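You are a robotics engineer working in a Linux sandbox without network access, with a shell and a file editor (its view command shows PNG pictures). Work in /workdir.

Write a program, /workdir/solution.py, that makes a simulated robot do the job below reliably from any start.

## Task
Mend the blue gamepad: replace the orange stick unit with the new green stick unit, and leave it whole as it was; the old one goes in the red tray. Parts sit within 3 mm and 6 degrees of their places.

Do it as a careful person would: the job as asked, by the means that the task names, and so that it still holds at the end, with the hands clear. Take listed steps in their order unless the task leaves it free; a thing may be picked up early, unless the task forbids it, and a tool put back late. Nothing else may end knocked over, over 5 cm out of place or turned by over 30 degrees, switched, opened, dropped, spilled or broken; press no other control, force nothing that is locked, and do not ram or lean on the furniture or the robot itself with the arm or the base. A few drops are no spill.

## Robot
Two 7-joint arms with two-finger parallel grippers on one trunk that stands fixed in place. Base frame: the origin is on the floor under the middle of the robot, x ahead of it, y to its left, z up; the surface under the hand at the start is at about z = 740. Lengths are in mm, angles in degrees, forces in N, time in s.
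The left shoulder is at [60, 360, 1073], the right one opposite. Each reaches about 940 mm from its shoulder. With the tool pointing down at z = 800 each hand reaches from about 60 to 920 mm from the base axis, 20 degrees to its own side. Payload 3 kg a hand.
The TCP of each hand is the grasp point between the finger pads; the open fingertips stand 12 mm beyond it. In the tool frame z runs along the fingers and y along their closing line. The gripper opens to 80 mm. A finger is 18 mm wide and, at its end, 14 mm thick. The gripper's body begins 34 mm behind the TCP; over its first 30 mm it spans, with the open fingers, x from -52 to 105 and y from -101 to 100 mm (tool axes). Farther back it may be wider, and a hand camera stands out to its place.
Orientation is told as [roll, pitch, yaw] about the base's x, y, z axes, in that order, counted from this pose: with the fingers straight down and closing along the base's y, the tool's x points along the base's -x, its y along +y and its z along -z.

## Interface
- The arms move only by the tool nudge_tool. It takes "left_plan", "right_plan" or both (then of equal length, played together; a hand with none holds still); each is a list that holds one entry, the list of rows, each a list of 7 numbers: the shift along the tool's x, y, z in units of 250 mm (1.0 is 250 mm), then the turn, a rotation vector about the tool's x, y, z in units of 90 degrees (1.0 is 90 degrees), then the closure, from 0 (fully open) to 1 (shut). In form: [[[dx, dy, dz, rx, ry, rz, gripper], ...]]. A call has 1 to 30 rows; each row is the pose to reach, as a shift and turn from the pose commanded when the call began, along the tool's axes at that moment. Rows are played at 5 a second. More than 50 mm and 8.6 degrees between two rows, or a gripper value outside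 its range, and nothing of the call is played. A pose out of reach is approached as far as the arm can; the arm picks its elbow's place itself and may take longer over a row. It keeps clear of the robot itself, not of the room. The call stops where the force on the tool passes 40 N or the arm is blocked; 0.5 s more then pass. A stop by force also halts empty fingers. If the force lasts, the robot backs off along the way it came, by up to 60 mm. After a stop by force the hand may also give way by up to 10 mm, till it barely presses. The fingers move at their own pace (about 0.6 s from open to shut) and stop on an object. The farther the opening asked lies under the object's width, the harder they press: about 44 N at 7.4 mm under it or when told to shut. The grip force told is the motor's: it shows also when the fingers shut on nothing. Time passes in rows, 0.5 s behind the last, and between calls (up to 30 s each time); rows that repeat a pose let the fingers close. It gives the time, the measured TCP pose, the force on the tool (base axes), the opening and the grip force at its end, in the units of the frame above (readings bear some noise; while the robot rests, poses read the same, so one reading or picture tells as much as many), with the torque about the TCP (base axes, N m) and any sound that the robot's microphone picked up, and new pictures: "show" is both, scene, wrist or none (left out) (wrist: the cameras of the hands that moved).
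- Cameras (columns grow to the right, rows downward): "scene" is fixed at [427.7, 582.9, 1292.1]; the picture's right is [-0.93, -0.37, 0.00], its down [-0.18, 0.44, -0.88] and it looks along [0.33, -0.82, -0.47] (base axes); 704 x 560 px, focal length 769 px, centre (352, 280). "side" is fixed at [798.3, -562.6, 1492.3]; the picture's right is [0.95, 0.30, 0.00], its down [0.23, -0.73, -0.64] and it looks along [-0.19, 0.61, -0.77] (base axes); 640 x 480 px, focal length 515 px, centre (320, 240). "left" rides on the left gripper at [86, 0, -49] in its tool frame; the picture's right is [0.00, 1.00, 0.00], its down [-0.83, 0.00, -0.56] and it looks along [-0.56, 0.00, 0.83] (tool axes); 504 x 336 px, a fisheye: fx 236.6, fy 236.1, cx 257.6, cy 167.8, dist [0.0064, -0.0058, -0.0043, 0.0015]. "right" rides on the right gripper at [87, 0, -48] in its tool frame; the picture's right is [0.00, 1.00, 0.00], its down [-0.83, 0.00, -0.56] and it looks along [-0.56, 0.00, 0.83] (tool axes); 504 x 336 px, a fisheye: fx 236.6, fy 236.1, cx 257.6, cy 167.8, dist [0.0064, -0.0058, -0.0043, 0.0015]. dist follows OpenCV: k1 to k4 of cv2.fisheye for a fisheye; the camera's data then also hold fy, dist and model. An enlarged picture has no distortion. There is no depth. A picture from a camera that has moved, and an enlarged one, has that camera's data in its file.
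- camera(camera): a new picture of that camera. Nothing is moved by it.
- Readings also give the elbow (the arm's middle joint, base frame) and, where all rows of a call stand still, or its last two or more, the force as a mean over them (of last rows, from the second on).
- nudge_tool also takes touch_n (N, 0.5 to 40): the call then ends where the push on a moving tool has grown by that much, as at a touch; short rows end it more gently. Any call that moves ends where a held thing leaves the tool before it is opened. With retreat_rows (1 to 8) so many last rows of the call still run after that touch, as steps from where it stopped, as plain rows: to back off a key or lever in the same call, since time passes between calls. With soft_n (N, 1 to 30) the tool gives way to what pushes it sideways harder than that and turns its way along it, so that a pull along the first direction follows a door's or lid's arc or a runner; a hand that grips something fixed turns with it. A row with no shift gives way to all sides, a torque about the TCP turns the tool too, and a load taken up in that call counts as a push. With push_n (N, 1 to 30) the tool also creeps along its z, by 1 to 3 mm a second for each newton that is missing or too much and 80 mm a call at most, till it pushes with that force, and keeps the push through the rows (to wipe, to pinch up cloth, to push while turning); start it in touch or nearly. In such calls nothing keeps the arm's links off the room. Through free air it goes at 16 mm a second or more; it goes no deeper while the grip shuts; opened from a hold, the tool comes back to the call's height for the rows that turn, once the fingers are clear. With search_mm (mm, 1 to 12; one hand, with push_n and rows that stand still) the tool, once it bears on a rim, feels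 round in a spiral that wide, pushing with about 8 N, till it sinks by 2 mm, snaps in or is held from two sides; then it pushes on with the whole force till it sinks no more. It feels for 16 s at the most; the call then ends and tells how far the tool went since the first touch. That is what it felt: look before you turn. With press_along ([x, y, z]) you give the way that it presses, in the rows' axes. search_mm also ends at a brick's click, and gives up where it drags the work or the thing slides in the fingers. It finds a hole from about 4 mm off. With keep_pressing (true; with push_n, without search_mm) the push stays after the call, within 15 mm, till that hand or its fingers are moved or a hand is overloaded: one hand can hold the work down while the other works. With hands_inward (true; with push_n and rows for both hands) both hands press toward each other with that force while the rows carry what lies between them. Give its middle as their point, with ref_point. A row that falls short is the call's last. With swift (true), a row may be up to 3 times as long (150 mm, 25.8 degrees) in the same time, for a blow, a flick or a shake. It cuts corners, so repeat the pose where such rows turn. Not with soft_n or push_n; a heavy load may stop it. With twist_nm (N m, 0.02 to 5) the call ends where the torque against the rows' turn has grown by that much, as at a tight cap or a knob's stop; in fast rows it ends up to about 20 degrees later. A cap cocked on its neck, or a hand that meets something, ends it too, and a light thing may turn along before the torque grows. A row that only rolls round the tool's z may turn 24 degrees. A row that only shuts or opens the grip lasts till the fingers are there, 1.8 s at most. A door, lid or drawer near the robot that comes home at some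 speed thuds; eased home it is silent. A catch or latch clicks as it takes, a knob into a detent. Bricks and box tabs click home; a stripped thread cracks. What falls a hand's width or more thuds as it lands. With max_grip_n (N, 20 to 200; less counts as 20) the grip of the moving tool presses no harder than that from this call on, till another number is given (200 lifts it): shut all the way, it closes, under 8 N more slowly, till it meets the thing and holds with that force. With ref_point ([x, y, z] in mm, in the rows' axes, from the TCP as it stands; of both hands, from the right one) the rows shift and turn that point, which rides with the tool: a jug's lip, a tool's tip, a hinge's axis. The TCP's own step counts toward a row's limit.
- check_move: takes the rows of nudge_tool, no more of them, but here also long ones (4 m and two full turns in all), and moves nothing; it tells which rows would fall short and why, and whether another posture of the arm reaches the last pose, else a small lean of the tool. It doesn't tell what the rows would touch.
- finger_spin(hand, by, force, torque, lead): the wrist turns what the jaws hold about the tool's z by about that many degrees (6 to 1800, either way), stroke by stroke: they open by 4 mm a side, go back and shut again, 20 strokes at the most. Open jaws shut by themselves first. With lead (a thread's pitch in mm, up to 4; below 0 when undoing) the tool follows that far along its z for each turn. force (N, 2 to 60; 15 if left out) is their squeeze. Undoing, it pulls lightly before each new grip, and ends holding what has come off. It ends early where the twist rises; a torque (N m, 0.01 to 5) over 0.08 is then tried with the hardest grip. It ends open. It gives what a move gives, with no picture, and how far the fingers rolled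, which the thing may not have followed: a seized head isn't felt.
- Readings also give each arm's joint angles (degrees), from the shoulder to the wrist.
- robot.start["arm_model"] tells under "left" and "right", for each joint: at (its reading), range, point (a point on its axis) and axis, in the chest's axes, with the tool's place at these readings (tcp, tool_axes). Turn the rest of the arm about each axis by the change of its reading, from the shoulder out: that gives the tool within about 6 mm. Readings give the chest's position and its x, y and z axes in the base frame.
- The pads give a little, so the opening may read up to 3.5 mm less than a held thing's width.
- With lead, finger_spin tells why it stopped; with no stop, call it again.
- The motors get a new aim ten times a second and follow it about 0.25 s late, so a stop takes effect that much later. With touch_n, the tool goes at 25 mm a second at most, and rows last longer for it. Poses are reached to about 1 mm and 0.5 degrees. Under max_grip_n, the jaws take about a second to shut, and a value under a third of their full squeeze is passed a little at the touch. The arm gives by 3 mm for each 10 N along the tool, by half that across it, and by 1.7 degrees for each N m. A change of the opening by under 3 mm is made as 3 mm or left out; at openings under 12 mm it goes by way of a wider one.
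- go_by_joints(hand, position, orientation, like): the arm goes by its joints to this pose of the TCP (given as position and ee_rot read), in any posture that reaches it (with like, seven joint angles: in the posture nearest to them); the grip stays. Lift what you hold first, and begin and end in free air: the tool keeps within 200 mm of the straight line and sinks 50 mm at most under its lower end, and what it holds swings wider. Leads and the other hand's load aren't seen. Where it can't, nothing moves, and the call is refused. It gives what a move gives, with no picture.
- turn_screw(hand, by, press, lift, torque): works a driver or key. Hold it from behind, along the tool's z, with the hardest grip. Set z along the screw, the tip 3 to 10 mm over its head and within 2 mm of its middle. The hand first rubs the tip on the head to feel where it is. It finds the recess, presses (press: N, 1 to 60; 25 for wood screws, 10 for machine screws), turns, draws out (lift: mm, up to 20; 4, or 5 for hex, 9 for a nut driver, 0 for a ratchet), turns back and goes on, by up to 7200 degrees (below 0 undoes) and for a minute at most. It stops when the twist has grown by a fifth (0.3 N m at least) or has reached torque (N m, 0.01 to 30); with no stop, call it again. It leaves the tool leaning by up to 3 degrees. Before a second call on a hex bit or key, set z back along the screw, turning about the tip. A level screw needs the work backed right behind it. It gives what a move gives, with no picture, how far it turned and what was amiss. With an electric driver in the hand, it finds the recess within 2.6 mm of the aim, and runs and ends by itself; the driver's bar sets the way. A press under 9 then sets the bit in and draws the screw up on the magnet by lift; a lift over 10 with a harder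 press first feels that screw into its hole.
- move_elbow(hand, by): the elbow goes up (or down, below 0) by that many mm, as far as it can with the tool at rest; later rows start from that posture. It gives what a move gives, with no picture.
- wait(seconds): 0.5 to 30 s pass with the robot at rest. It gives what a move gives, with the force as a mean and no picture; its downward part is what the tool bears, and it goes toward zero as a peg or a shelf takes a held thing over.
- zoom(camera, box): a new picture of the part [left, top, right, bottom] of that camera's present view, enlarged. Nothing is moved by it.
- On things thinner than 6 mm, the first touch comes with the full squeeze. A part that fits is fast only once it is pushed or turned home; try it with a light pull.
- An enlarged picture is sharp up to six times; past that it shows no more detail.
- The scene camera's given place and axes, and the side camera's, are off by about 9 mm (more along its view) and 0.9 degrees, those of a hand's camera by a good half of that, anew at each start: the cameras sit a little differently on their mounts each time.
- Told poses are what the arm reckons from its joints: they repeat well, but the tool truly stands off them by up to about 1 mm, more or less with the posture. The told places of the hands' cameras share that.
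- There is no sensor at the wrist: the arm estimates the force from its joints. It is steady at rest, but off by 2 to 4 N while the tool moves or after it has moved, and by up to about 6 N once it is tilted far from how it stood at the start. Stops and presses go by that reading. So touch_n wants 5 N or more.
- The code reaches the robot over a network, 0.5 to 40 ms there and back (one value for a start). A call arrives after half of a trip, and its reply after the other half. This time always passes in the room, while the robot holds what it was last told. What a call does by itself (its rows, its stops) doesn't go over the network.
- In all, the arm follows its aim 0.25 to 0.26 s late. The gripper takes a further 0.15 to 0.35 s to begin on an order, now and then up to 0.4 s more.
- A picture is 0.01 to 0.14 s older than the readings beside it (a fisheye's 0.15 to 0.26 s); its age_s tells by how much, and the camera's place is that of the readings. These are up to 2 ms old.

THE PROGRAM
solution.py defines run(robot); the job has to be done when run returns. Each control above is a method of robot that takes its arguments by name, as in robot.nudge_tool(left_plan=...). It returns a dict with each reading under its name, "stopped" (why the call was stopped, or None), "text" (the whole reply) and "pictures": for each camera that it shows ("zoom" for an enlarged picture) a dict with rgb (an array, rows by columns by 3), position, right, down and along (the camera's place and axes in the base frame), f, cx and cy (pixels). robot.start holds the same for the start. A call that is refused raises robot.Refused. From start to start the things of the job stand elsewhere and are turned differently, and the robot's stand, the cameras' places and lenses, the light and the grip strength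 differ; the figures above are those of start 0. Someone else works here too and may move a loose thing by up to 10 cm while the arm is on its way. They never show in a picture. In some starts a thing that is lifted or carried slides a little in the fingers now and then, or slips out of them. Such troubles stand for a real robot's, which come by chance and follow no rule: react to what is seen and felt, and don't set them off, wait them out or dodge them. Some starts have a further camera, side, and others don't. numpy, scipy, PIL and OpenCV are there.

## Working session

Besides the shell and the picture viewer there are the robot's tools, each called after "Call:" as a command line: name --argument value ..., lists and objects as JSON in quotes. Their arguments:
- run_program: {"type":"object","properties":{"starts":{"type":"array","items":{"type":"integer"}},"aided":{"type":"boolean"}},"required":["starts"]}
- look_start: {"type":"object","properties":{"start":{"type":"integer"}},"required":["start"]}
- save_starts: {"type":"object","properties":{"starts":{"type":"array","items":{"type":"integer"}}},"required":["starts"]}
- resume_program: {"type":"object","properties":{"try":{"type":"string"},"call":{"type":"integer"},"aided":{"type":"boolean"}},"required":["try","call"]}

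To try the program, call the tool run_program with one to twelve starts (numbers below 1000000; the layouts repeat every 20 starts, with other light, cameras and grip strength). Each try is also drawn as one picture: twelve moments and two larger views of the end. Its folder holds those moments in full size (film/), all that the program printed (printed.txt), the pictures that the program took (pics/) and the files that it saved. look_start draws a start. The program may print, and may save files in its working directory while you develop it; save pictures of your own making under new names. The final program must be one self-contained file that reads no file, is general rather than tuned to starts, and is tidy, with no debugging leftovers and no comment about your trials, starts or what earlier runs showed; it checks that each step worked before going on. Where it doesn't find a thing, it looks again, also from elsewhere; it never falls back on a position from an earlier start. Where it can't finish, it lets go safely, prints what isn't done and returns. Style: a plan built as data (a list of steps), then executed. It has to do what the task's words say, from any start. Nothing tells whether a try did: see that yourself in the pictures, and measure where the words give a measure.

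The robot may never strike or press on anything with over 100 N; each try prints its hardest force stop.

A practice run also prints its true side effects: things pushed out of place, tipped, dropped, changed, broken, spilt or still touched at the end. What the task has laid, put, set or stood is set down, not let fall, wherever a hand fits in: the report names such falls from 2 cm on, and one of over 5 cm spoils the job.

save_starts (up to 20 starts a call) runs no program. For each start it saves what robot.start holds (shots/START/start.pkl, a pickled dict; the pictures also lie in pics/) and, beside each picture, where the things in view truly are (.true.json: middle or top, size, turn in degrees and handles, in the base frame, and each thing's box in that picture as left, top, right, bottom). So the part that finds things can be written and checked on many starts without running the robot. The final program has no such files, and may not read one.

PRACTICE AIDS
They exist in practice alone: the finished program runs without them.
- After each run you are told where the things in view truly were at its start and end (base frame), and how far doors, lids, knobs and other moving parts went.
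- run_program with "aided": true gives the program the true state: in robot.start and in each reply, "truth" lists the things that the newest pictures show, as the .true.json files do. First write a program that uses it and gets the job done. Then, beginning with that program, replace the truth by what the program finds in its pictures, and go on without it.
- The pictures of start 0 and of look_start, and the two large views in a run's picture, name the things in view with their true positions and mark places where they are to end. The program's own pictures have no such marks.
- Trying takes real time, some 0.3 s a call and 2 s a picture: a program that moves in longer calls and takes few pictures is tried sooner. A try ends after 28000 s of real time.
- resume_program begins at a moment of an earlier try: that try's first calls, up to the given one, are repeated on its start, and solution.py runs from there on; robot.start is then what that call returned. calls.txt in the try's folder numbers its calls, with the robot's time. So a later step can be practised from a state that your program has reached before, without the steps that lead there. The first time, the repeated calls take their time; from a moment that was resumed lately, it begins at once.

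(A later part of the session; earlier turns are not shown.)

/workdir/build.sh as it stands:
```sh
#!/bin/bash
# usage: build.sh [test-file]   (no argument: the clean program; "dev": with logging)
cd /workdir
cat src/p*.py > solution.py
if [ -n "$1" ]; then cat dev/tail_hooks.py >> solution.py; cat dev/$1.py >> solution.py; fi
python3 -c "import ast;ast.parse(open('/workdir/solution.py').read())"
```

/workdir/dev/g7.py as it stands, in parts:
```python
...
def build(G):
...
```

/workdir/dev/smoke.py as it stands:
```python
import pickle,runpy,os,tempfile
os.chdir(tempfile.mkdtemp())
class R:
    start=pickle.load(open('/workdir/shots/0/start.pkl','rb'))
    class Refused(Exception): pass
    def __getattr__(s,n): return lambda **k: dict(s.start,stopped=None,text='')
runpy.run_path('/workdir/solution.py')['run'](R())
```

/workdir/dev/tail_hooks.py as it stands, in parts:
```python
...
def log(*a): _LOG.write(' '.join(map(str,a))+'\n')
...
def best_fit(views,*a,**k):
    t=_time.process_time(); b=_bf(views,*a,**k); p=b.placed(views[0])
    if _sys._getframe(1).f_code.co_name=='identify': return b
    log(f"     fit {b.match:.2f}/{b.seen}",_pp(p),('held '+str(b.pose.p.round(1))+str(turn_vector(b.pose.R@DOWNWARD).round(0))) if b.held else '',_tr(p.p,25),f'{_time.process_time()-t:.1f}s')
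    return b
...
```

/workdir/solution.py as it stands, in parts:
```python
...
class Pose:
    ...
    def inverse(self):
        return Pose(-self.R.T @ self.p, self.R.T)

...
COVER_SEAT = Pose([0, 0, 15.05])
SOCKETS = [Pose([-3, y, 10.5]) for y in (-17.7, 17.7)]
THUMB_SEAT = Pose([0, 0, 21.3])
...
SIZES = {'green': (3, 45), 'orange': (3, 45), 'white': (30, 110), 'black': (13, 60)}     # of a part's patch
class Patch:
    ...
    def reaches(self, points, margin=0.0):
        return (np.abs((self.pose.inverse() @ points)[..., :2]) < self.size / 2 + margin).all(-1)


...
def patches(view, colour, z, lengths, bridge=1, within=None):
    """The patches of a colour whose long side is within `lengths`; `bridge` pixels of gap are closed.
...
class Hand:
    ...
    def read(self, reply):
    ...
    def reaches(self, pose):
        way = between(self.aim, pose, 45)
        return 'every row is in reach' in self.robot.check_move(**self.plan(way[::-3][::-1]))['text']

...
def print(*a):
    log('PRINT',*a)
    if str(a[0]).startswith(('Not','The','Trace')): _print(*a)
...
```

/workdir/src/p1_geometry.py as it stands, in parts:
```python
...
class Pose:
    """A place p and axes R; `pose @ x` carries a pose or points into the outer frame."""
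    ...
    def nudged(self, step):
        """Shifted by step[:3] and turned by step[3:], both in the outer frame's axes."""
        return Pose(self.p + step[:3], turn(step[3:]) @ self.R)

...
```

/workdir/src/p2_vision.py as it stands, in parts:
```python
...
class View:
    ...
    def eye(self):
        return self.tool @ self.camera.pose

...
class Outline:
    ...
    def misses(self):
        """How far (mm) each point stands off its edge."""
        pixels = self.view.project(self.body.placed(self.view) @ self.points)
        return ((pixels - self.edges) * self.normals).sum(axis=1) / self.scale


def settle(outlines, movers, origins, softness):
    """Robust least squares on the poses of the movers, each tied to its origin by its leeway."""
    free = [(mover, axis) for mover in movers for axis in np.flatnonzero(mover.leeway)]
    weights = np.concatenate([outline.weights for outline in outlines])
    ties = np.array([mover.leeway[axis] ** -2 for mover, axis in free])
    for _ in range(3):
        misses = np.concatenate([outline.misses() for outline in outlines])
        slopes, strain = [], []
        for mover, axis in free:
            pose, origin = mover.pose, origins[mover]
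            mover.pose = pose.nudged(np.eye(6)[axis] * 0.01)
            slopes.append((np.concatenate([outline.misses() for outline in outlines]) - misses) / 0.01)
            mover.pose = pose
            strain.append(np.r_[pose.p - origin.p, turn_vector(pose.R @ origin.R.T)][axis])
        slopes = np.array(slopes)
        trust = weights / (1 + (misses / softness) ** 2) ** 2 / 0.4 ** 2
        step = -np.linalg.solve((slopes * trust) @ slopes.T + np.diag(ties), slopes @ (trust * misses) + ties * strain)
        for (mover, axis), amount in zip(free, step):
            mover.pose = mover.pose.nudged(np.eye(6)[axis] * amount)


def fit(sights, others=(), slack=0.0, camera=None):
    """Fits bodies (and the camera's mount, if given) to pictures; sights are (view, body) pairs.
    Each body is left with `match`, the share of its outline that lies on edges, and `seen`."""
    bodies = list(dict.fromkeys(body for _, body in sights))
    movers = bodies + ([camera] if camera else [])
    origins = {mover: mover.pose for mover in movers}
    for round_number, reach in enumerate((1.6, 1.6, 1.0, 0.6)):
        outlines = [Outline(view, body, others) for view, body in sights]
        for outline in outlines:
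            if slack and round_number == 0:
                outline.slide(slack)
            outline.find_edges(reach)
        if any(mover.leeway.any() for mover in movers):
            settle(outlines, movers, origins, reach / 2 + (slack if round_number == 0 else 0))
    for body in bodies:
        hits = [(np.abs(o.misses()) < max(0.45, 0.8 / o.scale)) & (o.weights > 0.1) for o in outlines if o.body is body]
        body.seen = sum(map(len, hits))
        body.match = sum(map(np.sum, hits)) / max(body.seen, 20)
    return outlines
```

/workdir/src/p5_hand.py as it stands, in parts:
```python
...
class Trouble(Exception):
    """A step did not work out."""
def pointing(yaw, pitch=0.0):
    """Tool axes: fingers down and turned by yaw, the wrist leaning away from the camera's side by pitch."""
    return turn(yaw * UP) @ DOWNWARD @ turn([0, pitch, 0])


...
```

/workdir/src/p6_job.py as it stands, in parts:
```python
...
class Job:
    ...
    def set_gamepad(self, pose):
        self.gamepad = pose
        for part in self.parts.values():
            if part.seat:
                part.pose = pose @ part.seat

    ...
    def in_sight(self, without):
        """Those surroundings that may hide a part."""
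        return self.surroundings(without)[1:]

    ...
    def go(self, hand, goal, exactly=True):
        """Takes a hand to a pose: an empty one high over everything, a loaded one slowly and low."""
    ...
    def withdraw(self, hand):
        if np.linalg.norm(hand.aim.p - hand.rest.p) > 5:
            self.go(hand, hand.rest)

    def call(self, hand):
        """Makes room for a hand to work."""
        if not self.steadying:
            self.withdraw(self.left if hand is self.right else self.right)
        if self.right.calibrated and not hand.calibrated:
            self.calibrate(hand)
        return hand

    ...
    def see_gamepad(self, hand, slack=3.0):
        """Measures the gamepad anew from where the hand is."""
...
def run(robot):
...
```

```bash
cd /workdir && sed -n 1,330p src/p6_job.py
```

```text
# ---------------------------------------------------------------- the job

SURE = 0.6          # the share of an outline that has to lie on edges for a thing to count as seen
PITCHES = (-32, -20, -10, 0, 10, 20, 35, 52)    # as far as a hand can lean with its tips on the board
LEANING = (20, 42, 66, 114, 138, 160)           # tilts at which a part may lie against something
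LOOKOUTS = ((-40, 0, 180), (-80, 0, 250), (40, -50, 190), (-10, 150, 210), (-10, -170, 210), (-170, 0, 190))
SPARE_BERTHS = ((-60, 150), (-65, -190))        # from the gamepad, like the parts' own


class Job:
    def __init__(self, robot):
        self.robot = robot
        self.left, self.right = self.hands = Hand(robot, 'left'), Hand(robot, 'right')
        self.parts = {part.name: part for part in (
            ThumbGrip('right thumb grip', THUMB, ['black'], (-65, -215)),
            ThumbGrip('left thumb grip', THUMB, ['black'], (5, -125)),
            Cover('cover', COVER, ['white', 'orange'], (-70, -130)),
            StickUnit('old unit', unit_shape('orange'), ['orange'], (-85, 0)),
            StickUnit('new unit', unit_shape('green'), ['green'], (-85, 0)),
            StickUnit('sound unit', unit_shape('green'), ['green'], (-90, 50)))}
        for name, seat in (('right thumb grip', SOCKETS[0] @ THUMB_SEAT), ('left thumb grip', SOCKETS[1] @ THUMB_SEAT),
                           ('cover', COVER_SEAT), ('sound unit', SOCKETS[0]), ('old unit', SOCKETS[1])):
            self.parts[name].seat = self.parts[name].home = self.parts[name].on(seat)
        self.gamepad = self.board = self.tray = self.overview = None
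        self.level = 745.0      # of the board; a guess until it has been measured
        self.steadying = False

    # ------------------------------------------------------------ what is known

    def set_gamepad(self, pose):
        self.gamepad = pose
        for part in self.parts.values():
            if part.seat:
                part.pose = pose @ part.seat

    def gamepad_body(self, leeway=(0,) * 6, without=None):
        mounted = [moved(part.solids, part.seat) for part in self.parts.values() if part.seat and part is not without]
        return Body(sum(mounted, GAMEPAD), self.gamepad, leeway)

    def loose_parts(self, without=None):
        return [part for part in self.parts.values() if part.pose and not part.seat and part is not without]

    def surroundings(self, without=None):
        """All that is known to stand on the bench."""
        if not (self.gamepad and self.tray):
            return []
        fixtures = [Body(solids, upright([*patch.pose.p[:2], self.level], patch.pose.yaw))
                    for solids, patch in ((BENCH, self.board), (TRAY, self.tray))]
        loose = [Body(part.solids, part.pose) for part in self.loose_parts(without)]
        return fixtures + loose + [self.gamepad_body(without=without)]

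    def in_sight(self, without):
        """Those surroundings that may hide a part."""
        return self.surroundings(without)[1:]

    def bare_place(self, part, berth):
        taken = [(other.pose @ other.centre, 0.7 * other.room) for other in self.loose_parts(part)]
        spot = bare_spot(self.overview, self.board, self.gamepad @ [*berth, 0], part.room, taken)
        return upright([*spot[:2], self.level], self.gamepad.yaw)

    # ------------------------------------------------------------ moving about

    def go(self, hand, goal, exactly=True):
        """Takes a hand to a pose: an empty one high over everything, a loaded one slowly and low."""
        pace = 22 if hand.load else 40
        way = between(hand.aim, goal, pace)
        if np.linalg.norm((goal.p - hand.aim.p)[:2]) > 6 or np.abs(turn_vector(goal.R @ hand.aim.R.T)).max() > 12:
            points, bodies = hand_points(hand.opening), self.surroundings()
            if hand.load:
                points = np.r_[points, hand.load.held @ hand.load.box]
            floor = self.level + (12 if hand.load else 52)
            crossing = [hand.aim] + way
            lacking = [max(0, floor - (pose @ points)[:, 2].min(), -headway(pose @ points, bodies, 8).min())
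                       for pose in crossing]
            heights = [pose.p[2] for pose in crossing] + maximum_filter1d(np.array(lacking, float), 3)
            heights = np.minimum(np.maximum.accumulate(heights), np.maximum.accumulate(heights[::-1])[::-1])
            stops = [hand.aim] + [Pose([*pose.p[:2], z], pose.R) for pose, z in zip(crossing, heights)] + [goal]
            way = [pose for leg in zip(stops, stops[1:]) for pose in between(*leg, pace + 4)]
        if not hand.follow(way) and (exactly or hand.reply['stopped']):
            raise Trouble(f'the {hand.side} hand did not get where it was sent')

    def withdraw(self, hand):
        if np.linalg.norm(hand.aim.p - hand.rest.p) > 5:
            self.go(hand, hand.rest)

    def call(self, hand):
        """Makes room for a hand to work."""
        if not self.steadying:
            self.withdraw(self.left if hand is self.right else self.right)
        if self.right.calibrated and not hand.calibrated:
            self.calibrate(hand)
        return hand

    def hand_for(self, point):
        return self.right if np.linalg.norm((point - self.right.shoulder)[:2]) < 820 else self.left

    # ------------------------------------------------------------ looking

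    def lookouts(self, about):
        """Wide pictures of the bench round a point, from one place after another."""
        for shift in LOOKOUTS:
            hand = self.call(self.hand_for(about + shift) if self.right.calibrated else self.right)
            self.go(hand, Pose(about + shift, DOWNWARD), exactly=False)
            yield hand, hand.look_wide()

    def find_things(self, view):
        """Finds the board, the tray and, roughly, the gamepad; tells whether all are there."""
        boards = patches(view, 'board', self.level, (400, 800), 3)
        if not boards:
            return False
        board = min(boards, key=lambda patch: abs(patch.size[0] - 260))
        blue = [patch.points for patch in patches(view, 'blue', self.level + 15, (30, 220), 5)
                if board.reaches(patch.pose.p, -15)]
        trays = [patch for patch in patches(view, 'red', self.level + 20, (85, 135), 3)
                 if board.reaches(patch.pose.p, 40)]
        if not (blue and trays):
            return False
        shell = Patch(np.concatenate(blue))
        if not 130 < shell.size[1] < 200:
            return False
        plate = Body(BENCH[:1], board.pose, (10, 10, 0, 0, 0, 2))
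        for slack in (14, 0):
            fit([(view, plate)], slack=slack)
        self.board, self.tray = Patch(plate.pose @ BENCH[0].points), trays[0]
        self.set_gamepad(upright([*(shell.pose @ [10, 0, 0])[:2], self.level], shell.pose.yaw))
        return True

    def survey(self):
        """Finds the board, the tray and the gamepad."""
        about = self.gamepad.p + 70 * UP if self.gamepad else np.array([640, -40, 820])
        view = next((view for _, view in self.lookouts(about) if self.find_things(view)), None)
        if not view:
            raise Trouble('the board, the gamepad and the tray were not all seen')
        if not self.right.calibrated:
            self.calibrate(self.right)
            self.find_things(view)
        self.go(self.call(self.right), Pose(self.gamepad @ [-10, 0, 105], pointing(self.gamepad.yaw)), exactly=False)
        self.see_gamepad(self.right, 14)
        self.overview = view

    def calibrate(self, hand):
        """Finds how a camera sits on its hand, from the hand's own pads and the gamepad."""
        middle, mount = self.gamepad @ [0, 0, 30], hand.camera.pose
        self.go(hand, Pose(middle + [-20, 0, 110], DOWNWARD), exactly=False)
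        hand.look_wide()
        hand.set_jaws(80)
        wide_open = hand.look(hand.pose.p, 65)
        hand.set_jaws(0)
        shut = hand.look(hand.pose.p, 30)
        hand.set_jaws(36)
        wide_open.hand, shut.hand = hand_shape(80), hand_shape(0)
        gamepad = self.gamepad_body((15, 15, 9, 0, 0, 3))
        sights = [(hand.look(middle, 90), gamepad), (shut, shut.hand)]

        def likeness(depth):
            hand.camera.pose = mount @ Pose([0, 0, depth])
            return Outline(*sights[0]).slide(24) + Outline(wide_open, wide_open.hand).slide(12)

        hand.camera.pose = mount @ Pose([0, 0, max(range(-28, 29, 4), key=likeness)])
        fit(sights[:1], slack=24)
        fit(sights, slack=8, camera=hand.camera)
        if hand is self.right:
            self.set_gamepad(gamepad.pose)
            self.go(hand, Pose(self.gamepad @ [0, -10, 120], pointing(90)), exactly=False)
            sights.append((hand.look(self.gamepad @ [0, 0, 30], 80), self.gamepad_body((9, 9, 9, 0, 0, 3))))
            fit(sights, slack=10, camera=hand.camera)
        sights.append((wide_open, wide_open.hand))
        for slack in (3, 0):
            fit(sights, slack=slack, camera=hand.camera)
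        if min(body.match for _, body in sights) < 0.55:
            hand.camera.pose, self.overview = mount, None
            raise Trouble(f'the {hand.side} camera could not be calibrated')
        hand.calibrated = True
        if hand is self.right:
            self.level = np.mean([body.pose.p[2] for _, body in sights if not body.held])

    def see_gamepad(self, hand, slack=3.0):
        """Measures the gamepad anew from where the hand is."""
        view = hand.look(self.gamepad @ [5, 0, 28], 72)
        body = self.gamepad_body((slack, slack, 0.4, 0, 0, 2))
        others = [Body(hand.load.solids, hand.load.held, held=True)] if hand.load else []
        fit([(view, body)], others, slack)
        fit([(view, body)], others)
        if body.match < 0.5:
            self.overview = None
            raise Trouble('the gamepad is not where it was')
        self.set_gamepad(body.pose)
        return view

    def see_part(self, hand, part, slack=5.0):
        """Measures a part anew from where the hand is; tells whether it is still there."""
        view = hand.look(part.pose @ part.centre, part.room)
        spin = 5 * bool(part.period)
        if part.seat or part.pose.tilt < 0.1:
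            leeway = (4, 4, 1 if part.period else 0.1, 0, 0, spin)
        else:
            leeway = (3, 3, 0.2, 1, 1, 3)
        body = best_fit([view], part.solids, [part.pose], leeway, slack, self.in_sight(part))
        if body.match >= SURE:
            part.pose = body.pose
        return body.match >= SURE

    def see_from_above(self, part):
        hand = self.call(self.hand_for(part.pose.p))
        self.go(hand, Pose(part.pose.p + 35 * UP, pointing(self.gamepad.yaw + part.yaw)), exactly=False)
        hand.set_jaws(max(hand.width, 36))
        return self.see_part(hand, part)

    def see_home(self, part):
        """Tells whether a part sits in its place on the gamepad."""
        part.pose = home = self.gamepad @ part.home
        if self.see_from_above(part) and part.lies_at(home, 2.2, 5):
            part.seat = part.home
        else:
            part.lose(home.p)
        return bool(part.seat)

    def see_load(self, hand):
        """Measures how the part lies in the fingers."""
        part = hand.load
        view = hand.look(hand.pose @ part.held @ part.centre, part.room)
        if not hand.grips:
            raise Trouble(f'the {part.name} has slipped out of the fingers')
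        body = best_fit([view], part.solids, [part.held], part.play, 5.0, held=True)
        if body.match >= SURE:
            part.held = body.pose

    def see_tray(self, hand, point):
        """Tells whether the tray's red floor lies all round a point."""
        view = hand.look_wide()
        ring = [[*point[:2], self.level + 4] + turn(angle * UP) @ [22, 0, 0] for angle in range(0, 360, 15)]
        return colour_at(view, 'red', ring).mean() > 0.65

    def identify(self, views, part, point, tilts):
        """The best fit of a part, lying at one of the tilts, on the first view's sight line through a point."""
        eye, bodies = views[0].eye.p, []
        line = eye + np.outer(np.linspace(0.6, 1.3, 100), point - eye)
        heights = headway(line, self.surroundings(part), 0)
        below = (line[:, 2] - heights)[np.argmax(heights < 15)]
        for tilt in tilts:
            guesses = []
            for floor in [below] + [self.level] * int(below > self.level + 3):
                for axes in part.attitudes(tilt):
                    z = floor - ((part.points - part.centre) @ axes[2]).min()
                    middle = eye + (point - eye) * (z - eye[2]) / (point[2] - eye[2]) if len(views) == 1 else [*point[:2], z]
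                    guesses.append(Pose(middle - axes @ part.centre, axes))
            bodies.append(best_fit(views, part.solids, guesses, (9, 9, 3, 9, 9, 9), 18, self.in_sight(part)))
            if np.percentile(headway(bodies[-1].pose @ part.box, self.surroundings(part), 0), 30) < -2:
                bodies[-1].match = 0.0
        return max(bodies, key=Body.evidence)

    def is_taken(self, point):
        return any(np.linalg.norm(point - part.pose @ part.centre) < 12 for part in self.parts.values() if part.pose)

    def candidates(self, hand, view, part, about):
        """Enlarges whatever has a part's colour in a wide picture; gives where it may lie, the likeliest first."""
        points = [patch.pose.p for colour in part.colours
                  for patch in patches(view, colour, self.level + 10, SIZES[colour], 5, colour == 'white' and self.board)
                  if self.board.reaches(patch.pose.p, 120) and (self.board.pose.inverse() @ patch.pose.p)[0] < 160]
        found = []
        for point in spaced(sorted(points, key=lambda point: np.linalg.norm(point - about)), 14)[:10]:
            body = self.identify([hand.look(point, part.room + 18)], part, point, part.rests)
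            if body.match > 0.5 and not self.is_taken(body.pose @ part.centre):
                found.append(body)
                if body.match > 0.88:
                    break
        return [body.pose @ part.centre for body in sorted(found, key=Body.evidence, reverse=True)]

    def examine(self, part, point):
        """Looks at a point from close by and from two sides; gives the part's pose if it lies there."""
        hand, views = self.call(self.hand_for(point)), []
        for yaw in (-45, 45):
            pose = Pose(point + (part.radius + 16) * UP, pointing(self.gamepad.yaw + yaw, -15))
            self.go(hand, self.cleared(pose, 80, self.surroundings(), np.inf).shifted(6 * UP), exactly=False)
            hand.set_jaws(80)
            views.append(hand.look(point, part.room + 10))
        body = self.identify(views, part, point, part.rests)
        for tilts in (part.rests, LEANING):
            if 0.45 < body.match < 0.85:
                body = max(body, self.identify(views, part, body.pose @ part.centre, tilts), key=Body.evidence)
        return body.pose if body.match > 0.7 and not self.is_taken(body.pose @ part.centre) else None

    def search(self, part):
        """Looks over the bench for a part whose place is not known."""
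        about = self.gamepad @ [20, 50, 60] if part.last is None else np.r_[part.last[:2], self.level]
        if part.home and np.linalg.norm((about - self.gamepad @ part.home.p)[:2]) < 10 and self.see_home(part):
            return
        for hand, view in self.lookouts(about):
            for point in self.candidates(hand, view, part, about)[:2]:
                part.pose = self.examine(part, point)
                if part.pose:
                    standing = part.on(upright([*part.pose.p[:2], self.level], part.pose.yaw))
                    if part.lies_at(standing, 2, 5):
                        part.pose = standing
                    return
        raise Trouble(f'the {part.name} is nowhere to be seen')

    def tell_units_apart(self):
        """Finds out which socket holds the orange unit."""
        hand = self.call(self.right)
        old, new, sound = (self.parts[name] for name in ('old unit', 'new unit', 'sound unit'))
        self.go(hand, Pose(self.gamepad @ [0, 0, 85], pointing(self.gamepad.yaw)), exactly=False)
        view = hand.look(self.gamepad @ [0, 0, 20], 50)
        rows, columns = np.nonzero(coloured(view, 'orange'))
        spots = self.gamepad.inverse() @ view.on_level(np.c_[columns, rows], self.level + 20)
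        counts = [(np.abs(spots - socket.p)[:, :2] < 14).all(axis=1).sum() for socket in SOCKETS]
        if max(counts) < 3 * min(counts) + 50:
            raise Trouble('the orange unit cannot be told from the other')
        worn = int(np.argmax(counts))
        old.seat = old.home = new.home = old.on(SOCKETS[worn])
        sound.seat = sound.home = sound.on(SOCKETS[1 - worn])
        self.see_gamepad(hand)

    # ------------------------------------------------------------ choosing how to grip and to set down

    def cleared(self, pose, opening, bodies, most):
        """The pose, raised by up to `most` mm so that the hand touches nothing; None if that is too little."""
        lacking = -headway(pose @ hand_points(opening), bodies, 0.8).min()
        return pose.shifted(max(lacking, 0) * UP) if lacking <= most else None

    def plan_grip(self, part):
        """The hand, the hold and the tool's pose for taking a part. One that lies askew is taken
        so that the wrist can swing it as near to upright as possible."""
        askew = part.pose.tilt > 6
        usual = (part.pose if part.period and part.pose.tilt < 40 else self.gamepad).yaw + part.yaw
        options = []
        for yaw in wrap(usual + np.arange(0, 360, 5)):
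            for pitch in PITCHES if abs(yaw) < 100 else ():
                local = pointing(yaw, pitch).T @ part.pose.R
                lean = pitch_of(local[:, 2])
```

```bash
cd /workdir && sed -n 330,640p src/p6_job.py
```

```text
                lean = pitch_of(local[:, 2])
                for rank, hold in enumerate(part.holds):
                    skew = np.degrees(np.arccos(min(1, abs(local[1] @ hold.line))) if hold.line
                                      else np.arcsin(min(1, abs(local[1, 2]))))
                    cost = (3 * max(lean - PITCHES[-1], PITCHES[0] - lean, 0) + min(abs(lean), 60) + 0.3 * abs(pitch)
                            + 3 * skew + 40 * rank + 0.3 * abs(wrap(yaw - usual, part.period or 360)))
                    cost += 60 * sum(np.abs(axes - pointing(yaw, pitch)).max() < 0.3 for axes in part.failed_grips)
                    if skew < 25:
                        options += [(cost + 45 * (hand is self.left), hand, hold, yaw, pitch) for hand in self.hands]
        if self.steadying:
            options = [(0, self.right, part.holds[0], usual, -15)]
        bodies = self.surroundings(part)
        for _, hand, hold, yaw, pitch in sorted(options, key=lambda option: option[0]):
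            grip = Pose(part.pose @ [0, 0, hold.core * (askew or hold is not part.holds[0])], pointing(yaw, pitch))
            grip.p[2] = max(grip.p[2], (part.pose @ part.points)[:, 2].max() - 20)
            if np.linalg.norm(grip @ [0, 0, -210] - hand.shoulder) < 805:
                grip = self.cleared(grip, hold.gap, bodies, 13 if askew else 3)
                if grip and hand.reaches(grip):
                    return hand, hold, grip
        part.lose(part.pose.p)
        raise Trouble(f'the {part.name} lies where no hand can take it')

    def placements(self, hand, where):
        """Poses in which a hand can set its part down, the best first."""
        part = hand.load
        lean = pitch_of(part.held.R[:, 2])
        if where == 'board':
            places = [part.on(self.bare_place(part, berth)) for berth in (part.berth, *SPARE_BERTHS)]
            pitches = {np.clip(lean, low, high) for low, high in zip(PITCHES[:3], PITCHES[::-1])}
        else:
            places = [self.gamepad @ part.home if where == 'home' else
                      part.on(upright([*self.tray.pose.p[:2], self.level + 4], self.gamepad.yaw))]
            pitches = [lean] if abs(lean) < 26 and part.hold is part.holds[0] else []
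        twist = (Pose(R=pointing(0, lean)) @ part.held).yaw if part.period else -part.yaw
        step = part.period if part.period and where == 'home' else 15
        options = [(40 * rank + 4 * abs(lean - pitch) + 0.5 * abs(wrap(spin, 180)) + 0.1 * abs(yaw - part.yaw),
                    place, pointing(yaw, pitch))
                   for rank, place in enumerate(places) for pitch in pitches for spin in range(0, 360, step)
                   for yaw in [wrap(place.yaw - twist + spin)] if abs(yaw) < 105]
        bodies = self.surroundings()
        for _, place, axes in sorted(options, key=lambda option: option[0]):
            carried = Pose(R=axes) @ part.held
            shift = place @ part.centre - carried @ part.centre
            shift[2] = place.p[2] - part.height - (carried @ part.points)[:, 2].min()
            goal = Pose(shift, axes)
            cleared = self.cleared(goal, part.hold.gap, bodies, 6 if where == 'board' else 2.5)
            if cleared and hand.reaches(cleared):
                yield cleared if where == 'board' else goal

    def placement(self, hand, where):
        goal = next(self.placements(hand, where), None)
        if not goal:
            raise Trouble(f'the {hand.load.name} cannot be set down as it is held')
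        return goal

    # ------------------------------------------------------------ handling

    def steady_gamepad(self):
        """The left hand presses the gamepad down on the bare shell beside the cover."""
        hand = self.left
        self.withdraw(self.right)
        hand.set_jaws(0)
        axes = pointing(self.gamepad.yaw + 90, 60)
        touch = Pose(self.gamepad @ [-18, 49, 26] - 12 * axes[:, 2] + 9 * axes[:, 0], axes)
        self.go(hand, touch.shifted([0, 60, 120]))
        self.steadying = True
        hand.move(touch.shifted(8 * UP))
        hand.move(touch.shifted(-3 * UP), pace=3, touch_n=5)
        hand.move(hand.aim, dwell=8, push_n=24, keep_pressing=True, press_along=list(axes.T @ -UP))
        if abs(hand.pose.p[2] - touch.p[2]) > 5:
            self.overview = None
            raise Trouble('the left hand does not rest on the gamepad')

    def free_gamepad(self):
        if self.steadying:
            self.steadying = False
            self.left.rise(28, pace=8)
            self.left.move(self.left.aim.shifted([0, 60, 100]))
            self.withdraw(self.left)

    def line_up(self, part):
        """Brings a hand over a part and measures it from there; gives the grip to take it with."""
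        hand, hold, grip = self.plan_grip(part)
        for _ in range(3):
            top = (part.pose @ part.points)[:, 2].max()
            pitch = pitch_of(grip.R[2])
            hover = Pose([*grip.p[:2], top + 24], grip.R @ turn([0, np.clip(pitch, -15, 15) - pitch, 0]))
            self.go(self.call(hand), hover, exactly=False)
            hand.set_jaws(hold.gap)
            if part.seat:
                self.see_gamepad(hand)
            elif not self.see_part(hand, part):
                part.lose(part.pose.p)
                raise Trouble(f'the {part.name} is no longer where it was')
            looker, (hand, hold, grip) = hand, self.plan_grip(part)
            if hand is looker and np.linalg.norm((grip.p - hover.p)[:2]) < 4:
                break
        return self.call(hand), hold, grip

    def take(self, part):
        if part.seat and isinstance(part, Cover):
            self.steady_gamepad()
        hand, hold, grip = self.line_up(part)
        hand.set_jaws(hold.gap)
        self.go(hand, Pose([*grip.p[:2], (part.pose @ part.points)[:, 2].max() + 19], grip.R))
        hand.move(grip, pace=6, touch_n=8)
        part.failed_grips += [grip.R] * (not part.seat)
        if np.linalg.norm(hand.pose.p - grip.p) > 2.5:
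            part.lose(part.pose.p)
            raise Trouble(f'the fingers met something on the way to the {part.name}')
        hand.set_jaws(hold.shut, max_grip_n=45)
        if not hand.grips or abs(hand.opening - hold.width) > 3:
            hand.set_jaws(hold.gap)
            part.lose(part.pose.p)
            raise Trouble(f'the fingers did not shut on the {part.name}')
        hand.load, part.hold, part.held = part, hold, squared(hand.pose.inverse() @ part.pose, hold.line)
        mounted, part.failed_grips = part.seat, []
        part.lose(part.pose.p)
        for height, pace in ((12, 3), (36, 12))[:2 if mounted else 1]:
            if not any(hand.grips and hand.move(grip.shifted(height * UP), pace) for _ in range(2)):
                hand.set_jaws(hold.gap)
                raise Trouble(f'the {part.name} did not come up with the hand')
        self.free_gamepad()
        self.see_load(hand)
        return hand

    def put(self, hand, where):
        part = hand.load
        lift = {'home': part.lift, 'tray': 24, 'board': 12}[where]
        hover = self.placement(hand, where).shifted(lift * UP)
        if where == 'home':
            self.go(hand, hover.shifted(-1.75 * part.lift * hover.R[:, 0] + 30 * UP), exactly=False)
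            self.see_gamepad(hand)
            hover = self.placement(hand, where).shifted(lift * UP)
        self.go(hand, hover)
        if where == 'tray' and not self.see_tray(hand, hand.pose @ part.held @ part.centre):
            self.overview = None
            raise Trouble('the tray is not where it was')
        self.see_load(hand)
        goal = self.placement(hand, where)
        self.go(hand, goal.shifted((lift - 3) * UP))
        hand.move(goal.shifted(-1.5 * UP), pace=4, touch_n=7)
        allowed = goal.p[2] + (part.proud if where == 'home' else 4)
        for feeling in ({}, {'search_mm': 2}) if where == 'home' else ():
            if hand.grips and hand.pose.p[2] > allowed:
                hand.push(12, **feeling)
        if not hand.grips or hand.pose.p[2] > allowed:
            raise Trouble(f'the {part.name} did not go down into its place')
        self.release(hand, goal @ part.held)
        if where == 'home':
            self.seat(hand, part)

    def release(self, hand, place):
        """Lets go of the part at a place and sees that it stays there."""
        part = hand.load
        hand.set_jaws(part.hold.gap)
        hand.rise((place @ part.points)[:, 2].max() + 24 - hand.aim.p[2])
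        hand.load, part.pose = None, upright(place.p, place.yaw)
        if place.tilt < 20 and self.see_part(hand, part):
            return
        part.lose(place.p)
        hand.set_jaws(part.hold.shut)
        if hand.grips:
            hand.load = part
            raise Trouble(f'the {part.name} clings to a finger')

    def seat(self, hand, part):
        """Presses on top of a part on the gamepad with the shut fingers, and checks how it sits."""
        home = self.gamepad @ part.home
        if part.pose and part.press and part.lies_at(home, 7, 10):
            top = Pose(home @ [0, 0, part.top + 12], hand.aim.R @ turn([0, -pitch_of(hand.aim.R[2]), 0]))
            hand.set_jaws(0)
            self.go(hand, top.shifted(12 * UP))
            hand.move(top.shifted(-3 * UP), pace=3, touch_n=6)
            if isinstance(part, Cover):
                for force in (part.press, 30, 30):
                    if not hand.snapped:
                        hand.push(force, soft_n=1.5)
            else:
                hand.push(part.press)
            hand.move(top.shifted(16 * UP), pace=15)
            hand.set_jaws(60)
            part.pose = home
            if not self.see_part(hand, part):
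                part.pose = None
        if not (part.pose and part.lies_at(home, 2.2, 5)):
            part.lose(home.p)
            raise Trouble(f'the {part.name} is not seen in its place')
        part.seat = part.home
        if isinstance(part, Cover) and not hand.snapped:
            raise Trouble('the cover has not snapped in')

    def bring(self, name, where):
        """Takes a part to its place: on the 'board', in the 'tray' or 'home' on the gamepad.
        A part that is not held fit for that place is first stood on the board."""
        part = self.parts[name]
        for _ in range(5):
            hand = next((hand for hand in self.hands if hand.load is part), None)
            if not hand:
                if not part.pose:
                    self.search(part)
                if where == 'tray' and self.tray.reaches(part.pose @ part.centre, -12):
                    return
                hand = self.take(part)
                hand.snapped = False
            stop = where if next(self.placements(hand, where), None) else 'board'
            self.put(hand, stop)
            if stop == where and part.pose:
                return
        raise Trouble(f'the {name} did not stay upright')

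    def check(self, name, where):
        """Looks whether a part is still in its place, and brings it back if it is not."""
        part = self.parts[name]
        if where == 'tray' and part.pose and not self.see_from_above(part):
            part.lose(part.pose.p)
        if where == 'tray' or not (part.seat and self.see_home(part)):
            self.bring(name, where)

    def clear_hands(self):
        for hand in self.hands:
            self.withdraw(hand)

    # ------------------------------------------------------------ when a step has failed

    def recover(self):
        """Notes what has slipped away, and lifts the hands off the work."""
        self.free_gamepad()
        for hand in self.hands:
            hand.read(self.robot.wait(seconds=0.5))
            if hand.load and not hand.grips:
                hand.load.lose(hand.pose.p)
                hand.load = None
            if hand.pose.p[2] < self.level + 90:
                hand.rise(hand.load.lift if hand.load else 40, pace=8)

    def give_up(self):
        """Sets down whatever is held and takes the hands away."""
        quietly = suppress(Trouble, self.robot.Refused)
        with quietly:
            self.recover()
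        for hand in self.hands:
            if hand.load:
                with quietly:
                    self.put(hand, 'board')
            if hand.load and hand.grips:
                hand.move(Pose([*hand.aim.p[:2], self.level], hand.aim.R), pace=5, touch_n=6)
                hand.set_jaws(hand.load.hold.gap)
                hand.rise(50)
            hand.load = None
            with quietly:
                self.withdraw(hand)


PLAN = [
    ('stand the green unit ready', 'bring', 'new unit', 'board'),
    ('take off the right thumb grip', 'bring', 'right thumb grip', 'board'),
    ('take off the left thumb grip', 'bring', 'left thumb grip', 'board'),
    ('take off the cover', 'bring', 'cover', 'board'),
    ('find the orange unit', 'tell_units_apart'),
    ('put the orange unit in the tray', 'bring', 'old unit', 'tray'),
    ('fit the green unit', 'bring', 'new unit', 'home'),
    ('check the other unit', 'check', 'sound unit', 'home'),
    ('snap the cover on', 'bring', 'cover', 'home'),
    ('put on the left thumb grip', 'bring', 'left thumb grip', 'home'),
    ('put on the right thumb grip', 'bring', 'right thumb grip', 'home'),
    ('check the left thumb grip', 'check', 'left thumb grip', 'home'),
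    ('check the tray', 'check', 'old unit', 'tray'),
    ('take the hands away', 'clear_hands'),
]
ATTEMPTS = 8
PATIENCE = 3000     # seconds after which a failed step is no longer tried again


def accomplish(job, action, *arguments):
    """Carries out one step of the plan, anew after each mishap; tells whether it is done."""
    for attempt in range(ATTEMPTS):
        try:
            if attempt:
                job.recover()
            if not job.overview:
                job.survey()
            getattr(job, action)(*arguments)
            return True
        except (Trouble, job.robot.Refused) as trouble:
            print(f'Hitch: {trouble}')
        if max(hand.reply['time_s'] for hand in job.hands) > PATIENCE:
            break
    return False


def run(robot):
    job = Job(robot)
    for number, (_, *step) in enumerate(PLAN):
        if not accomplish(job, *step):
            job.give_up()
            print('Not done:', '; '.join(words for words, *_ in PLAN[number:]))
            return
    print('The gamepad is mended.')
```

```bash
cd /workdir && ./build.sh && awk 'length > 118 {print FILENAME": "FNR": "length}' src/*.py; python3 -m pyflakes solution.py 2>&1 | head; python3 -m pycodestyle --max-line-length=120 solution.py 2>&1 | head; cat dev/tail_hooks.py | head -120; cat dev/drops.py; ls runs | tail -20
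```

```text
src/p2_vision.py: 218: 119
src/p2_vision.py: 238: 120
src/p6_job.py: 21: 119
src/p6_job.py: 245: 125
src/p6_job.py: 258: 121
python3.13: No module named pyflakes
python3.13: No module named pycodestyle


# ======================= dev hooks
import pickle as _pk, time as _time, traceback as _tb, sys as _sys
np.set_printoptions(suppress=True, precision=1, linewidth=200)
_LOG=open('log.txt','w',buffering=1); _N=[0]; _SPY=[None]; _JOB=[None]
def log(*a): _LOG.write(' '.join(map(str,a))+'\n')
def _tag():
    f=_sys._getframe(2); names=[]
    while f:
        if isinstance(f.f_locals.get('self'),Job) and not f.f_code.co_name.startswith('_'):
            p=f.f_locals.get('part'); names.append(f.f_code.co_name+(':'+p.name.replace(' ','_') if isinstance(p,Part) and not names else ''))
        f=f.f_back
    return '<'.join(names[:2])
def _pp(p): return f"{p.p.round(1)} y{p.yaw:.1f} t{p.tilt:.1f}"
def _tr(point,r=45):
    out=[]
    for t in (_SPY[0].truth or []):
        if 'centre' in t and any(w in t['name'] for w in ('stick','thumb','gamepad')) and 'leaflet' not in t['name'] and np.linalg.norm(np.array(t['centre'])-point)<r:
            out.append(f"{t['name'].split()[0]}{[int(c) for c in t['centre']]}y{t['yaw']:.0f}t{t['tilt']}")
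    return ' '.join(out).replace(', ',',')
_view=Hand.view
def _v(self,picture):
    v=_view(self,picture)
    if picture is not self.camera.wide:
        _N[0]+=1; v.n=_N[0]; d=dict(picture); j=_JOB[0]; tag=_tag()
        P=lambda p:None if p is None else (p.p,p.R)
        d.update(tool=P(self.pose),opening=self.opening,side=self.side,mount=P(self.camera.pose),gains=self.camera.gains,tag=tag,truth=_SPY[0].truth,
                 gamepad=P(j.gamepad),board=j.board and j.board.points,tray=j.tray and j.tray.points,level=j.level,load=self.load and self.load.name,parts={n:dict(pose=P(p.pose),seat=P(p.seat),held=P(p.held),home=P(p.home),last=p.last) for n,p in j.parts.items()})
        d['jpg']=cv2.imencode('.png',np.asarray(d.pop('rgb')))[1]
        _pk.dump(d,open(f'v{_N[0]:03d}.pkl','wb')); log('  view',_N[0],self.side,tag)
    return v
Hand.view=_v
_bf=best_fit
def best_fit(views,*a,**k):
    t=_time.process_time(); b=_bf(views,*a,**k); p=b.placed(views[0])
    if _sys._getframe(1).f_code.co_name=='identify': return b
    log(f"     fit {b.match:.2f}/{b.seen}",_pp(p),('held '+str(b.pose.p.round(1))+str(turn_vector(b.pose.R@DOWNWARD).round(0))) if b.held else '',_tr(p.p,25),f'{_time.process_time()-t:.1f}s')
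    return b
_fit=fit
def fit(sights,others=(),slack=0.0,camera=None):
    o=_fit(sights,others,slack,camera)
    if not slack and _sys._getframe(1).f_code.co_name!='best_fit':
        log('     fit',' | '.join(f"{b.match:.2f}/{b.seen} "+('' if b.held else _pp(b.pose)) for _,b in sights))
    return o
_move=Hand.follow
def _m(self,way,*a,**k):
    ok=_move(self,way,*a,**k); r=self.reply; goal=way[-1]
    extra=[l.replace('the force on the tool changed by as much as was asked','touch').split('; the commanded pose now')[0] for l in r['text'].split('\n') if l.strip() and not l.startswith(('left_','right_','time_s','chest')) and 'joints allow' not in l]
    log(f"#{_SPY[0].n} t{r['time_s']:.0f}",self.side[0],len(way),goal.p.round(1),f'y{Pose(R=goal.R@DOWNWARD).yaw:.0f}p{pitch_of(goal.R[2]):.0f}','err',(self.pose.p-goal.p).round(1),f"{np.linalg.norm(turn_vector(self.pose.R@goal.R.T)):.1f}",'F',self.force.round(0).astype(int),'o',self.opening,'g',r[self.side+'_finger_force'],' '.join(f'{x}={y}' for x,y in k.items() if x not in('dwell','pace','press_along')),extra or '')
    return ok
Hand.follow=_m
class _Spy:
    def __init__(s,robot): s._r=robot; s.start=robot.start; s.Refused=robot.Refused; s.n=0; s.truth=robot.start.get('truth')
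    def __getattr__(s,name):
        f=getattr(s._r,name)
        def g(**k):
            r=f(**k); s.n+=1
            if r.get('pictures') and 'truth' in r: s.truth=r['truth']
            return r
        return g
_init=Job.__init__
def _i(self,robot): _init(self,robot); _JOB[0]=self
Job.__init__=_i
_ident=Job.identify
def _id(self,views,part,point,tilts):
    _pk.dump(dict(n=[v.n for v in views],part=part.name,point=point,tilts=tilts),open(f'i{views[0].n:03d}.pkl','wb'))
    t=_time.process_time(); b=_ident(self,views,part,point,tilts); c=b.pose@part.centre
    log(f"     ident {b.match:.2f}/{b.seen}",c.round(1),f'y{b.pose.yaw:.0f} t{b.pose.tilt:.0f}',_tr(c,25),f'{_time.process_time()-t:.1f}s'); return b
Job.identify=_id
_bring=Job.bring
def _b(self,*a): log('=====',*a); return _bring(self,*a)
Job.bring=_b
def _ti(self,*a): Exception.__init__(self,*a); log('!!!!!',*a)
Trouble.__init__=_ti
_run=run
_print=print
def print(*a):
    log('PRINT',*a)
    if str(a[0]).startswith(('Not','The','Trace')): _print(*a)
def run(robot):
    _SPY[0]=_Spy(robot)
    try: _run(_SPY[0])
    except Exception: log(_tb.format_exc()); _print(_tb.format_exc().strip().split('\n')[-1][:200])
_T0=_time.time(); _lo=Job.lookouts
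def _l(self,about):
    for x in _lo(self,about):
        if _time.time()-_T0>2100: raise RuntimeError('dev time guard')
        yield x
Job.lookouts=_l

import random as _rnd
_DP=dict(p=0.3,done=set(),rng=None,only=None)
_f1=Hand.follow
def _fd(self,way,*a,**k):
    if _DP['rng'] is None: _DP['rng']=_rnd.Random(int(abs(self.robot.start['right_position'][0]*1000))+SEED)
    r=_DP['rng']; part=self.load
    if part and self.grips and len(way)>=3 and not k and self.aim.p[2]>0 and (part.name,_STEP[0]) not in _DP['done'] and _tag().startswith(('go','take')) and (ONLY is None or ONLY in part.name) and r.random()<PROB:
        _DP['done'].add((part.name,_STEP[0]))
        n=r.randrange(1,min(len(way),26)); rows=self.plan(way[:n+1]+[way[n]]); key=self.side+'_plan'
        for row in rows[key][0][max(n-2,0):]: row[6]=max(0,1-(part.hold.width+7)/80)
        self.read(self.robot.nudge_tool(**rows)); self.aim=self.pose
        self.read(self.robot.wait(seconds=0.6))
        self.read(self.robot.nudge_tool(**self.plan([self.aim]*4))); self.aim=self.pose
        log('@@@@@ drop',part.name,'at',self.pose.p.round(0),'open',self.opening)
        self.reply['stopped']='slipped'; return False
    return _f1(self,way,*a,**k)
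Hand.follow=_fd
_STEP=[None]; _b1=Job.bring
def _b2(self,*a): _STEP[0]=a; return _b1(self,*a)
Job.bring=_b2
SEED=2; PROB=0.4; ONLY=None
027_start7
028_start0
029_start0
029_start12
029_start15
029_start3
030_start40
030_start41
030_start42
030_start43
030_start44
030_start45
030_start46
030_start47
030_start48
030_start49
031_start18
031_start2
031_start31
031_start8
```

```bash
cd /workdir && cp -r src old/src_v4 && python3 - <<'EOF'
import re
def sub(path, old, new):
    s=open(path).read(); assert s.count(old)==1,(path,old,s.count(old)); open(path,'w').write(s.replace(old,new))
sub('src/p2_vision.py',
"""        step = -np.linalg.solve((slopes * trust) @ slopes.T + np.diag(ties), slopes @ (trust * misses) + ties * strain)
""",
"""        stiffness = (slopes * trust) @ slopes.T + np.diag(ties)
        step = -np.linalg.solve(stiffness, slopes @ (trust * misses) + ties * strain)
""")
sub('src/p2_vision.py',
"""        hits = [(np.abs(o.misses()) < max(0.45, 0.8 / o.scale)) & (o.weights > 0.1) for o in outlines if o.body is body]
        body.seen = sum(map(len, hits))
        body.match = sum(map(np.sum, hits)) / max(body.seen, 20)
    return outlines
""",
"""        hits = np.concatenate([outline.hits() for outline in outlines if outline.body is body])
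        body.seen, body.match = len(hits), hits.sum() / max(len(hits), 20)
""")
sub('src/p2_vision.py',
"""        return ((pixels - self.edges) * self.normals).sum(axis=1) / self.scale
""",
"""        return ((pixels - self.edges) * self.normals).sum(axis=1) / self.scale

    def hits(self):
        \"\"\"Which points lie on their edges.\"\"\"
        return (np.abs(self.misses()) < max(0.45, 0.8 / self.scale)) & (self.weights > 0.1)
""")
sub('src/p6_job.py',
"""        for name, seat in (('right thumb grip', SOCKETS[0] @ THUMB_SEAT), ('left thumb grip', SOCKETS[1] @ THUMB_SEAT),
                           ('cover', COVER_SEAT), ('sound unit', SOCKETS[0]), ('old unit', SOCKETS[1])):
""",
"""        seats = {'right thumb grip': SOCKETS[0] @ THUMB_SEAT, 'left thumb grip': SOCKETS[1] @ THUMB_SEAT,
                 'cover': COVER_SEAT, 'sound unit': SOCKETS[0], 'old unit': SOCKETS[1]}
        for name, seat in seats.items():
""")
sub('src/p6_job.py',
"""                    middle = eye + (point - eye) * (z - eye[2]) / (point[2] - eye[2]) if len(views) == 1 else [*point[:2], z]
""",
"""                    sighted = eye + (point - eye) * (z - eye[2]) / (point[2] - eye[2])
                    middle = sighted if len(views) == 1 else np.r_[point[:2], z]
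""")
sub('src/p6_job.py',
"""        points = [patch.pose.p for colour in part.colours
                  for patch in patches(view, colour, self.level + 10, SIZES[colour], 5, colour == 'white' and self.board)
                  if self.board.reaches(patch.pose.p, 120) and (self.board.pose.inverse() @ patch.pose.p)[0] < 160]
        found = []
""",
"""        points, found = [], []
        for colour in part.colours:
            within = self.board if colour == 'white' else None      # the table is white, too
            points += [patch.pose.p for patch in patches(view, colour, self.level + 10, SIZES[colour], 5, within)]
        points = [point for point in points
                  if self.board.reaches(point, 120) and (self.board.pose.inverse() @ point)[0] < 160]
""")
EOF
grep -n "= fit(\|return fit\|in fit(" src/*.py dev/*.py | head; 
python3 - <<'EOF'
import ast,re,collections
import subprocess
subprocess.run('cd /workdir && ./build.sh',shell=True)
s=open('/workdir/solution.py').read()
t=ast.parse(s)
names=collections.Counter(re.findall(r'[A-Za-z_][A-Za-z_0-9]*',s))
for n in ast.walk(t):
    if isinstance(n,(ast.FunctionDef,ast.ClassDef)) and names[n.name]<2: print('unused def',n.name)
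    if isinstance(n,ast.Name) and isinstance(n.ctx,ast.Store) and names[n.id]<2: print('unused var',n.id,n.lineno)
    if isinstance(n,ast.Attribute) and isinstance(n.ctx,ast.Store) and names[n.attr]<2: print('unused attr',n.attr,n.lineno)
    if isinstance(n,ast.alias) and names[n.asname or n.name]<2: print('unused import',n.name)
    if isinstance(n,ast.arg) and names[n.arg]<2: print('unused arg',n.arg)
print(len(s.split('\n')), max(map(len,s.split('\n'))))
print([i for i,m in enumerate(s.split('\n')) if m.rstrip()!=m])
print(re.findall(r'\n\n\n\n+.*',s))
EOF
```

```text
unused def run
unused def __matmul__
1364 118
[]
['\n\n\n\n# ---------------------------------------------------------------- pictures', '\n\n\n\n# ---------------------------------------------------------------- finding things']
```

```bash
cd /workdir && python3 - <<'EOF'
import re,glob
def sub(path, old, new):
    s=open(path).read(); assert s.count(old)==1,(path,old,s.count(old)); open(path,'w').write(s.replace(old,new))
for p in sorted(glob.glob('src/p*.py')):
    s=open(p).read().strip('\n')+'\n'
    if not p.endswith('p1_geometry.py'): s='\n\n'+s
    open(p,'w').write(s)
sub('src/p6_job.py',
"""                    return
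        raise Trouble(f'the {part.name} is nowhere to be seen')
""",
"""                    return
        self.overview = None
        raise Trouble(f'the {part.name} is nowhere to be seen')
""")
EOF
cat dev/shove.py; cat > dev/jolt.py <<'EOF'

import random as _rnd
_J=dict(rng=None,done=set())
_go=Job.go
def _g(self,hand,goal,exactly=True):
    if _J['rng'] is None: _J['rng']=_rnd.Random(int(abs(self.robot.start['right_position'][0]*1000))+SEED)
    r=_J['rng']
    return _go(self,hand,goal,exactly)
Job.go=_g
_STEP=[None]; _b1=Job.bring
def _b2(self,*a): _STEP[0]=a; return _b1(self,*a)
Job.bring=_b2
def _jolt(self,what):
    r=_J['rng']
    if (_STEP[0],what) in _J['done']: return
    _J['done'].add((_STEP[0],what))
    if r.random()>PROB and what!='tray': return
    a=r.uniform(0,6.283); d=r.choice([r.uniform(8,30),r.uniform(30,100)]) if what!='tray' else r.uniform(30,100)
    step=np.array([d*np.cos(a)*0.6,d*np.sin(a),0,0,0,r.uniform(-12,12)])
    if what=='tray': self.tray.pose=self.tray.pose.nudged(step)
    else: self.set_gamepad(self.gamepad.nudged(step))
    log('@@@@@ jolt',what,step.round(0))
_tk=Job.take
def _t(self,part):
    if part.seat: _jolt(self,'take')
    return _tk(self,part)
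Job.take=_t
_pt=Job.put
def _p(self,hand,where):
    if where!='board': _jolt(self,where)
    return _pt(self,hand,where)
Job.put=_p
SEED=1; PROB=0.6
EOF
./build.sh jolt && python3 dev/smoke.py 2>&1 | tail -3; cat dev/sumlog.py
```

```text
import random as _rnd
_R=[None]; _odd={}; _bp=Job.bare_place; _rel=Job.release
def _place(self,part,berth):
    usual=_bp(self,part,berth)
    if _R[0] is None: _R[0]=_rnd.Random(int(abs(self.robot.start['right_position'][0]*1000))+SEED)
    r=_R[0]
    if berth is not part.berth or _odd.get(part.name,1) is None: return usual
    if part.name not in _odd:
        for _ in range(300):
            a=r.uniform(0,6.283); d=r.uniform(40,100); p=usual.p+[d*np.cos(a),d*np.sin(a),0]
            if part.name=='cover' and (self.gamepad.inverse()@p)[0]>-100 and r.random()<0.9: continue
            pose=upright(p,r.uniform(-40,40)); pts=part.on(pose)@(part.box*[1.25,1.25,1]); pts[:,2]=self.level
            h=headway(pts,self.surroundings(part),0)
            if h.min()>-0.5:
                _odd[part.name]=(pose.shifted([0,0,-h.min()]),usual); break
        else: _odd[part.name]=None; return usual
    return _odd[part.name][0]
Job.bare_place=_place
def _release(self,hand,place):
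    part=hand.load; _rel(self,hand,place)
    if _odd.get(part.name):
        log('@@@@@ shoved',part.name,(self.gamepad.inverse()@place.p).round(0)); _later.append((part,part.on(_odd[part.name][1]))); _odd[part.name]=None
Job.release=_release
_later=[]; _b1=Job.bring
def _b2(self,name,where):
    for part,pose in list(_later):
        if part.name==name and where=='home': part.pose=pose; _later.remove((part,pose))
    return _b1(self,name,where)
Job.bring=_b2
SEED=1
Not done: stand the green unit ready; take off the right thumb grip; take off the left thumb grip; take off the cover; find the orange unit; put the orange unit in the tray; fit the green unit; check the other unit; snap the cover on; put on the left thumb grip; put on the right thumb grip; check the left thumb grip; check the tray; take the hands away
import sys,glob,re
for d in sorted(glob.glob(f'/workdir/runs/{int(sys.argv[1]):03d}_*')):
    if len(sys.argv)>2 and not any(d.endswith('start'+a) for a in sys.argv[2:]): continue
    print('##',d.split('/')[-1]); step=''; L=open(d+'/log.txt').read().split('\n'); view=''; last=None; cnt=0
    for i,l in enumerate(L):
        if l.startswith('====='): step=l[6:]
        if l.startswith('  view'): view=l.split()[1]
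        if l.startswith(('!!!!!','@@@@@','Traceback','PRINT Not','PRINT The')):
            m=f' [{step}] v{view} {l[6:90]}'
            if m!=last: print(m)
            last=m
```

```bash
cd /workdir && python3 - <<'EOF'
def sub(path, old, new):
    s=open(path).read(); assert s.count(old)==1,(path,old,s.count(old)); open(path,'w').write(s.replace(old,new))
sub('src/p6_job.py',
"""        self.go(self.call(self.right), Pose(self.gamepad @ [-10, 0, 105], pointing(self.gamepad.yaw)), exactly=False)
        self.see_gamepad(self.right, 14)
        self.overview = view
""",
"""        self.visit_gamepad()
        self.overview = view
""")
sub('src/p6_job.py',
"""    def see_part(self, hand, part, slack=5.0):
""",
"""    def visit_gamepad(self):
        hand = self.call(self.right)
        self.go(hand, Pose(self.gamepad @ [-10, 0, 105], pointing(self.gamepad.yaw)), exactly=False)
        self.see_gamepad(hand, 14)

    def see_part(self, hand, part):
""")
sub('src/p6_job.py',"body = best_fit([view], part.solids, [part.pose], leeway, slack, self.in_sight(part))","body = best_fit([view], part.solids, [part.pose], leeway, 5.0, self.in_sight(part))")
sub('src/p6_job.py',
"""        hand = self.left
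        self.withdraw(self.right)
""",
"""        hand = self.left
        self.visit_gamepad()
        self.withdraw(self.right)
""")
sub('src/p6_job.py',
"""        self.set_gamepad(body.pose)
        return view
""",
"""        self.set_gamepad(body.pose)
""")
EOF
grep -n "see_part(\|see_gamepad(" src/*.py; ./build.sh jolt && python3 dev/smoke.py 2>&1 | tail -3 | cut -c1-100
```

```text
src/p6_job.py:179:    def see_gamepad(self, hand, slack=3.0):
src/p6_job.py:194:        self.see_gamepad(hand, 14)
src/p6_job.py:196:    def see_part(self, hand, part):
src/p6_job.py:213:        return self.see_part(hand, part)
src/p6_job.py:322:        self.see_gamepad(hand)
src/p6_job.py:431:                self.see_gamepad(hand)
src/p6_job.py:432:            elif not self.see_part(hand, part):
src/p6_job.py:473:            self.see_gamepad(hand)
src/p6_job.py:499:        if place.tilt < 20 and self.see_part(hand, part):
src/p6_job.py:524:            if not self.see_part(hand, part):
Not done: stand the green unit ready; take off the right thumb grip; take off the left thumb grip; t
```

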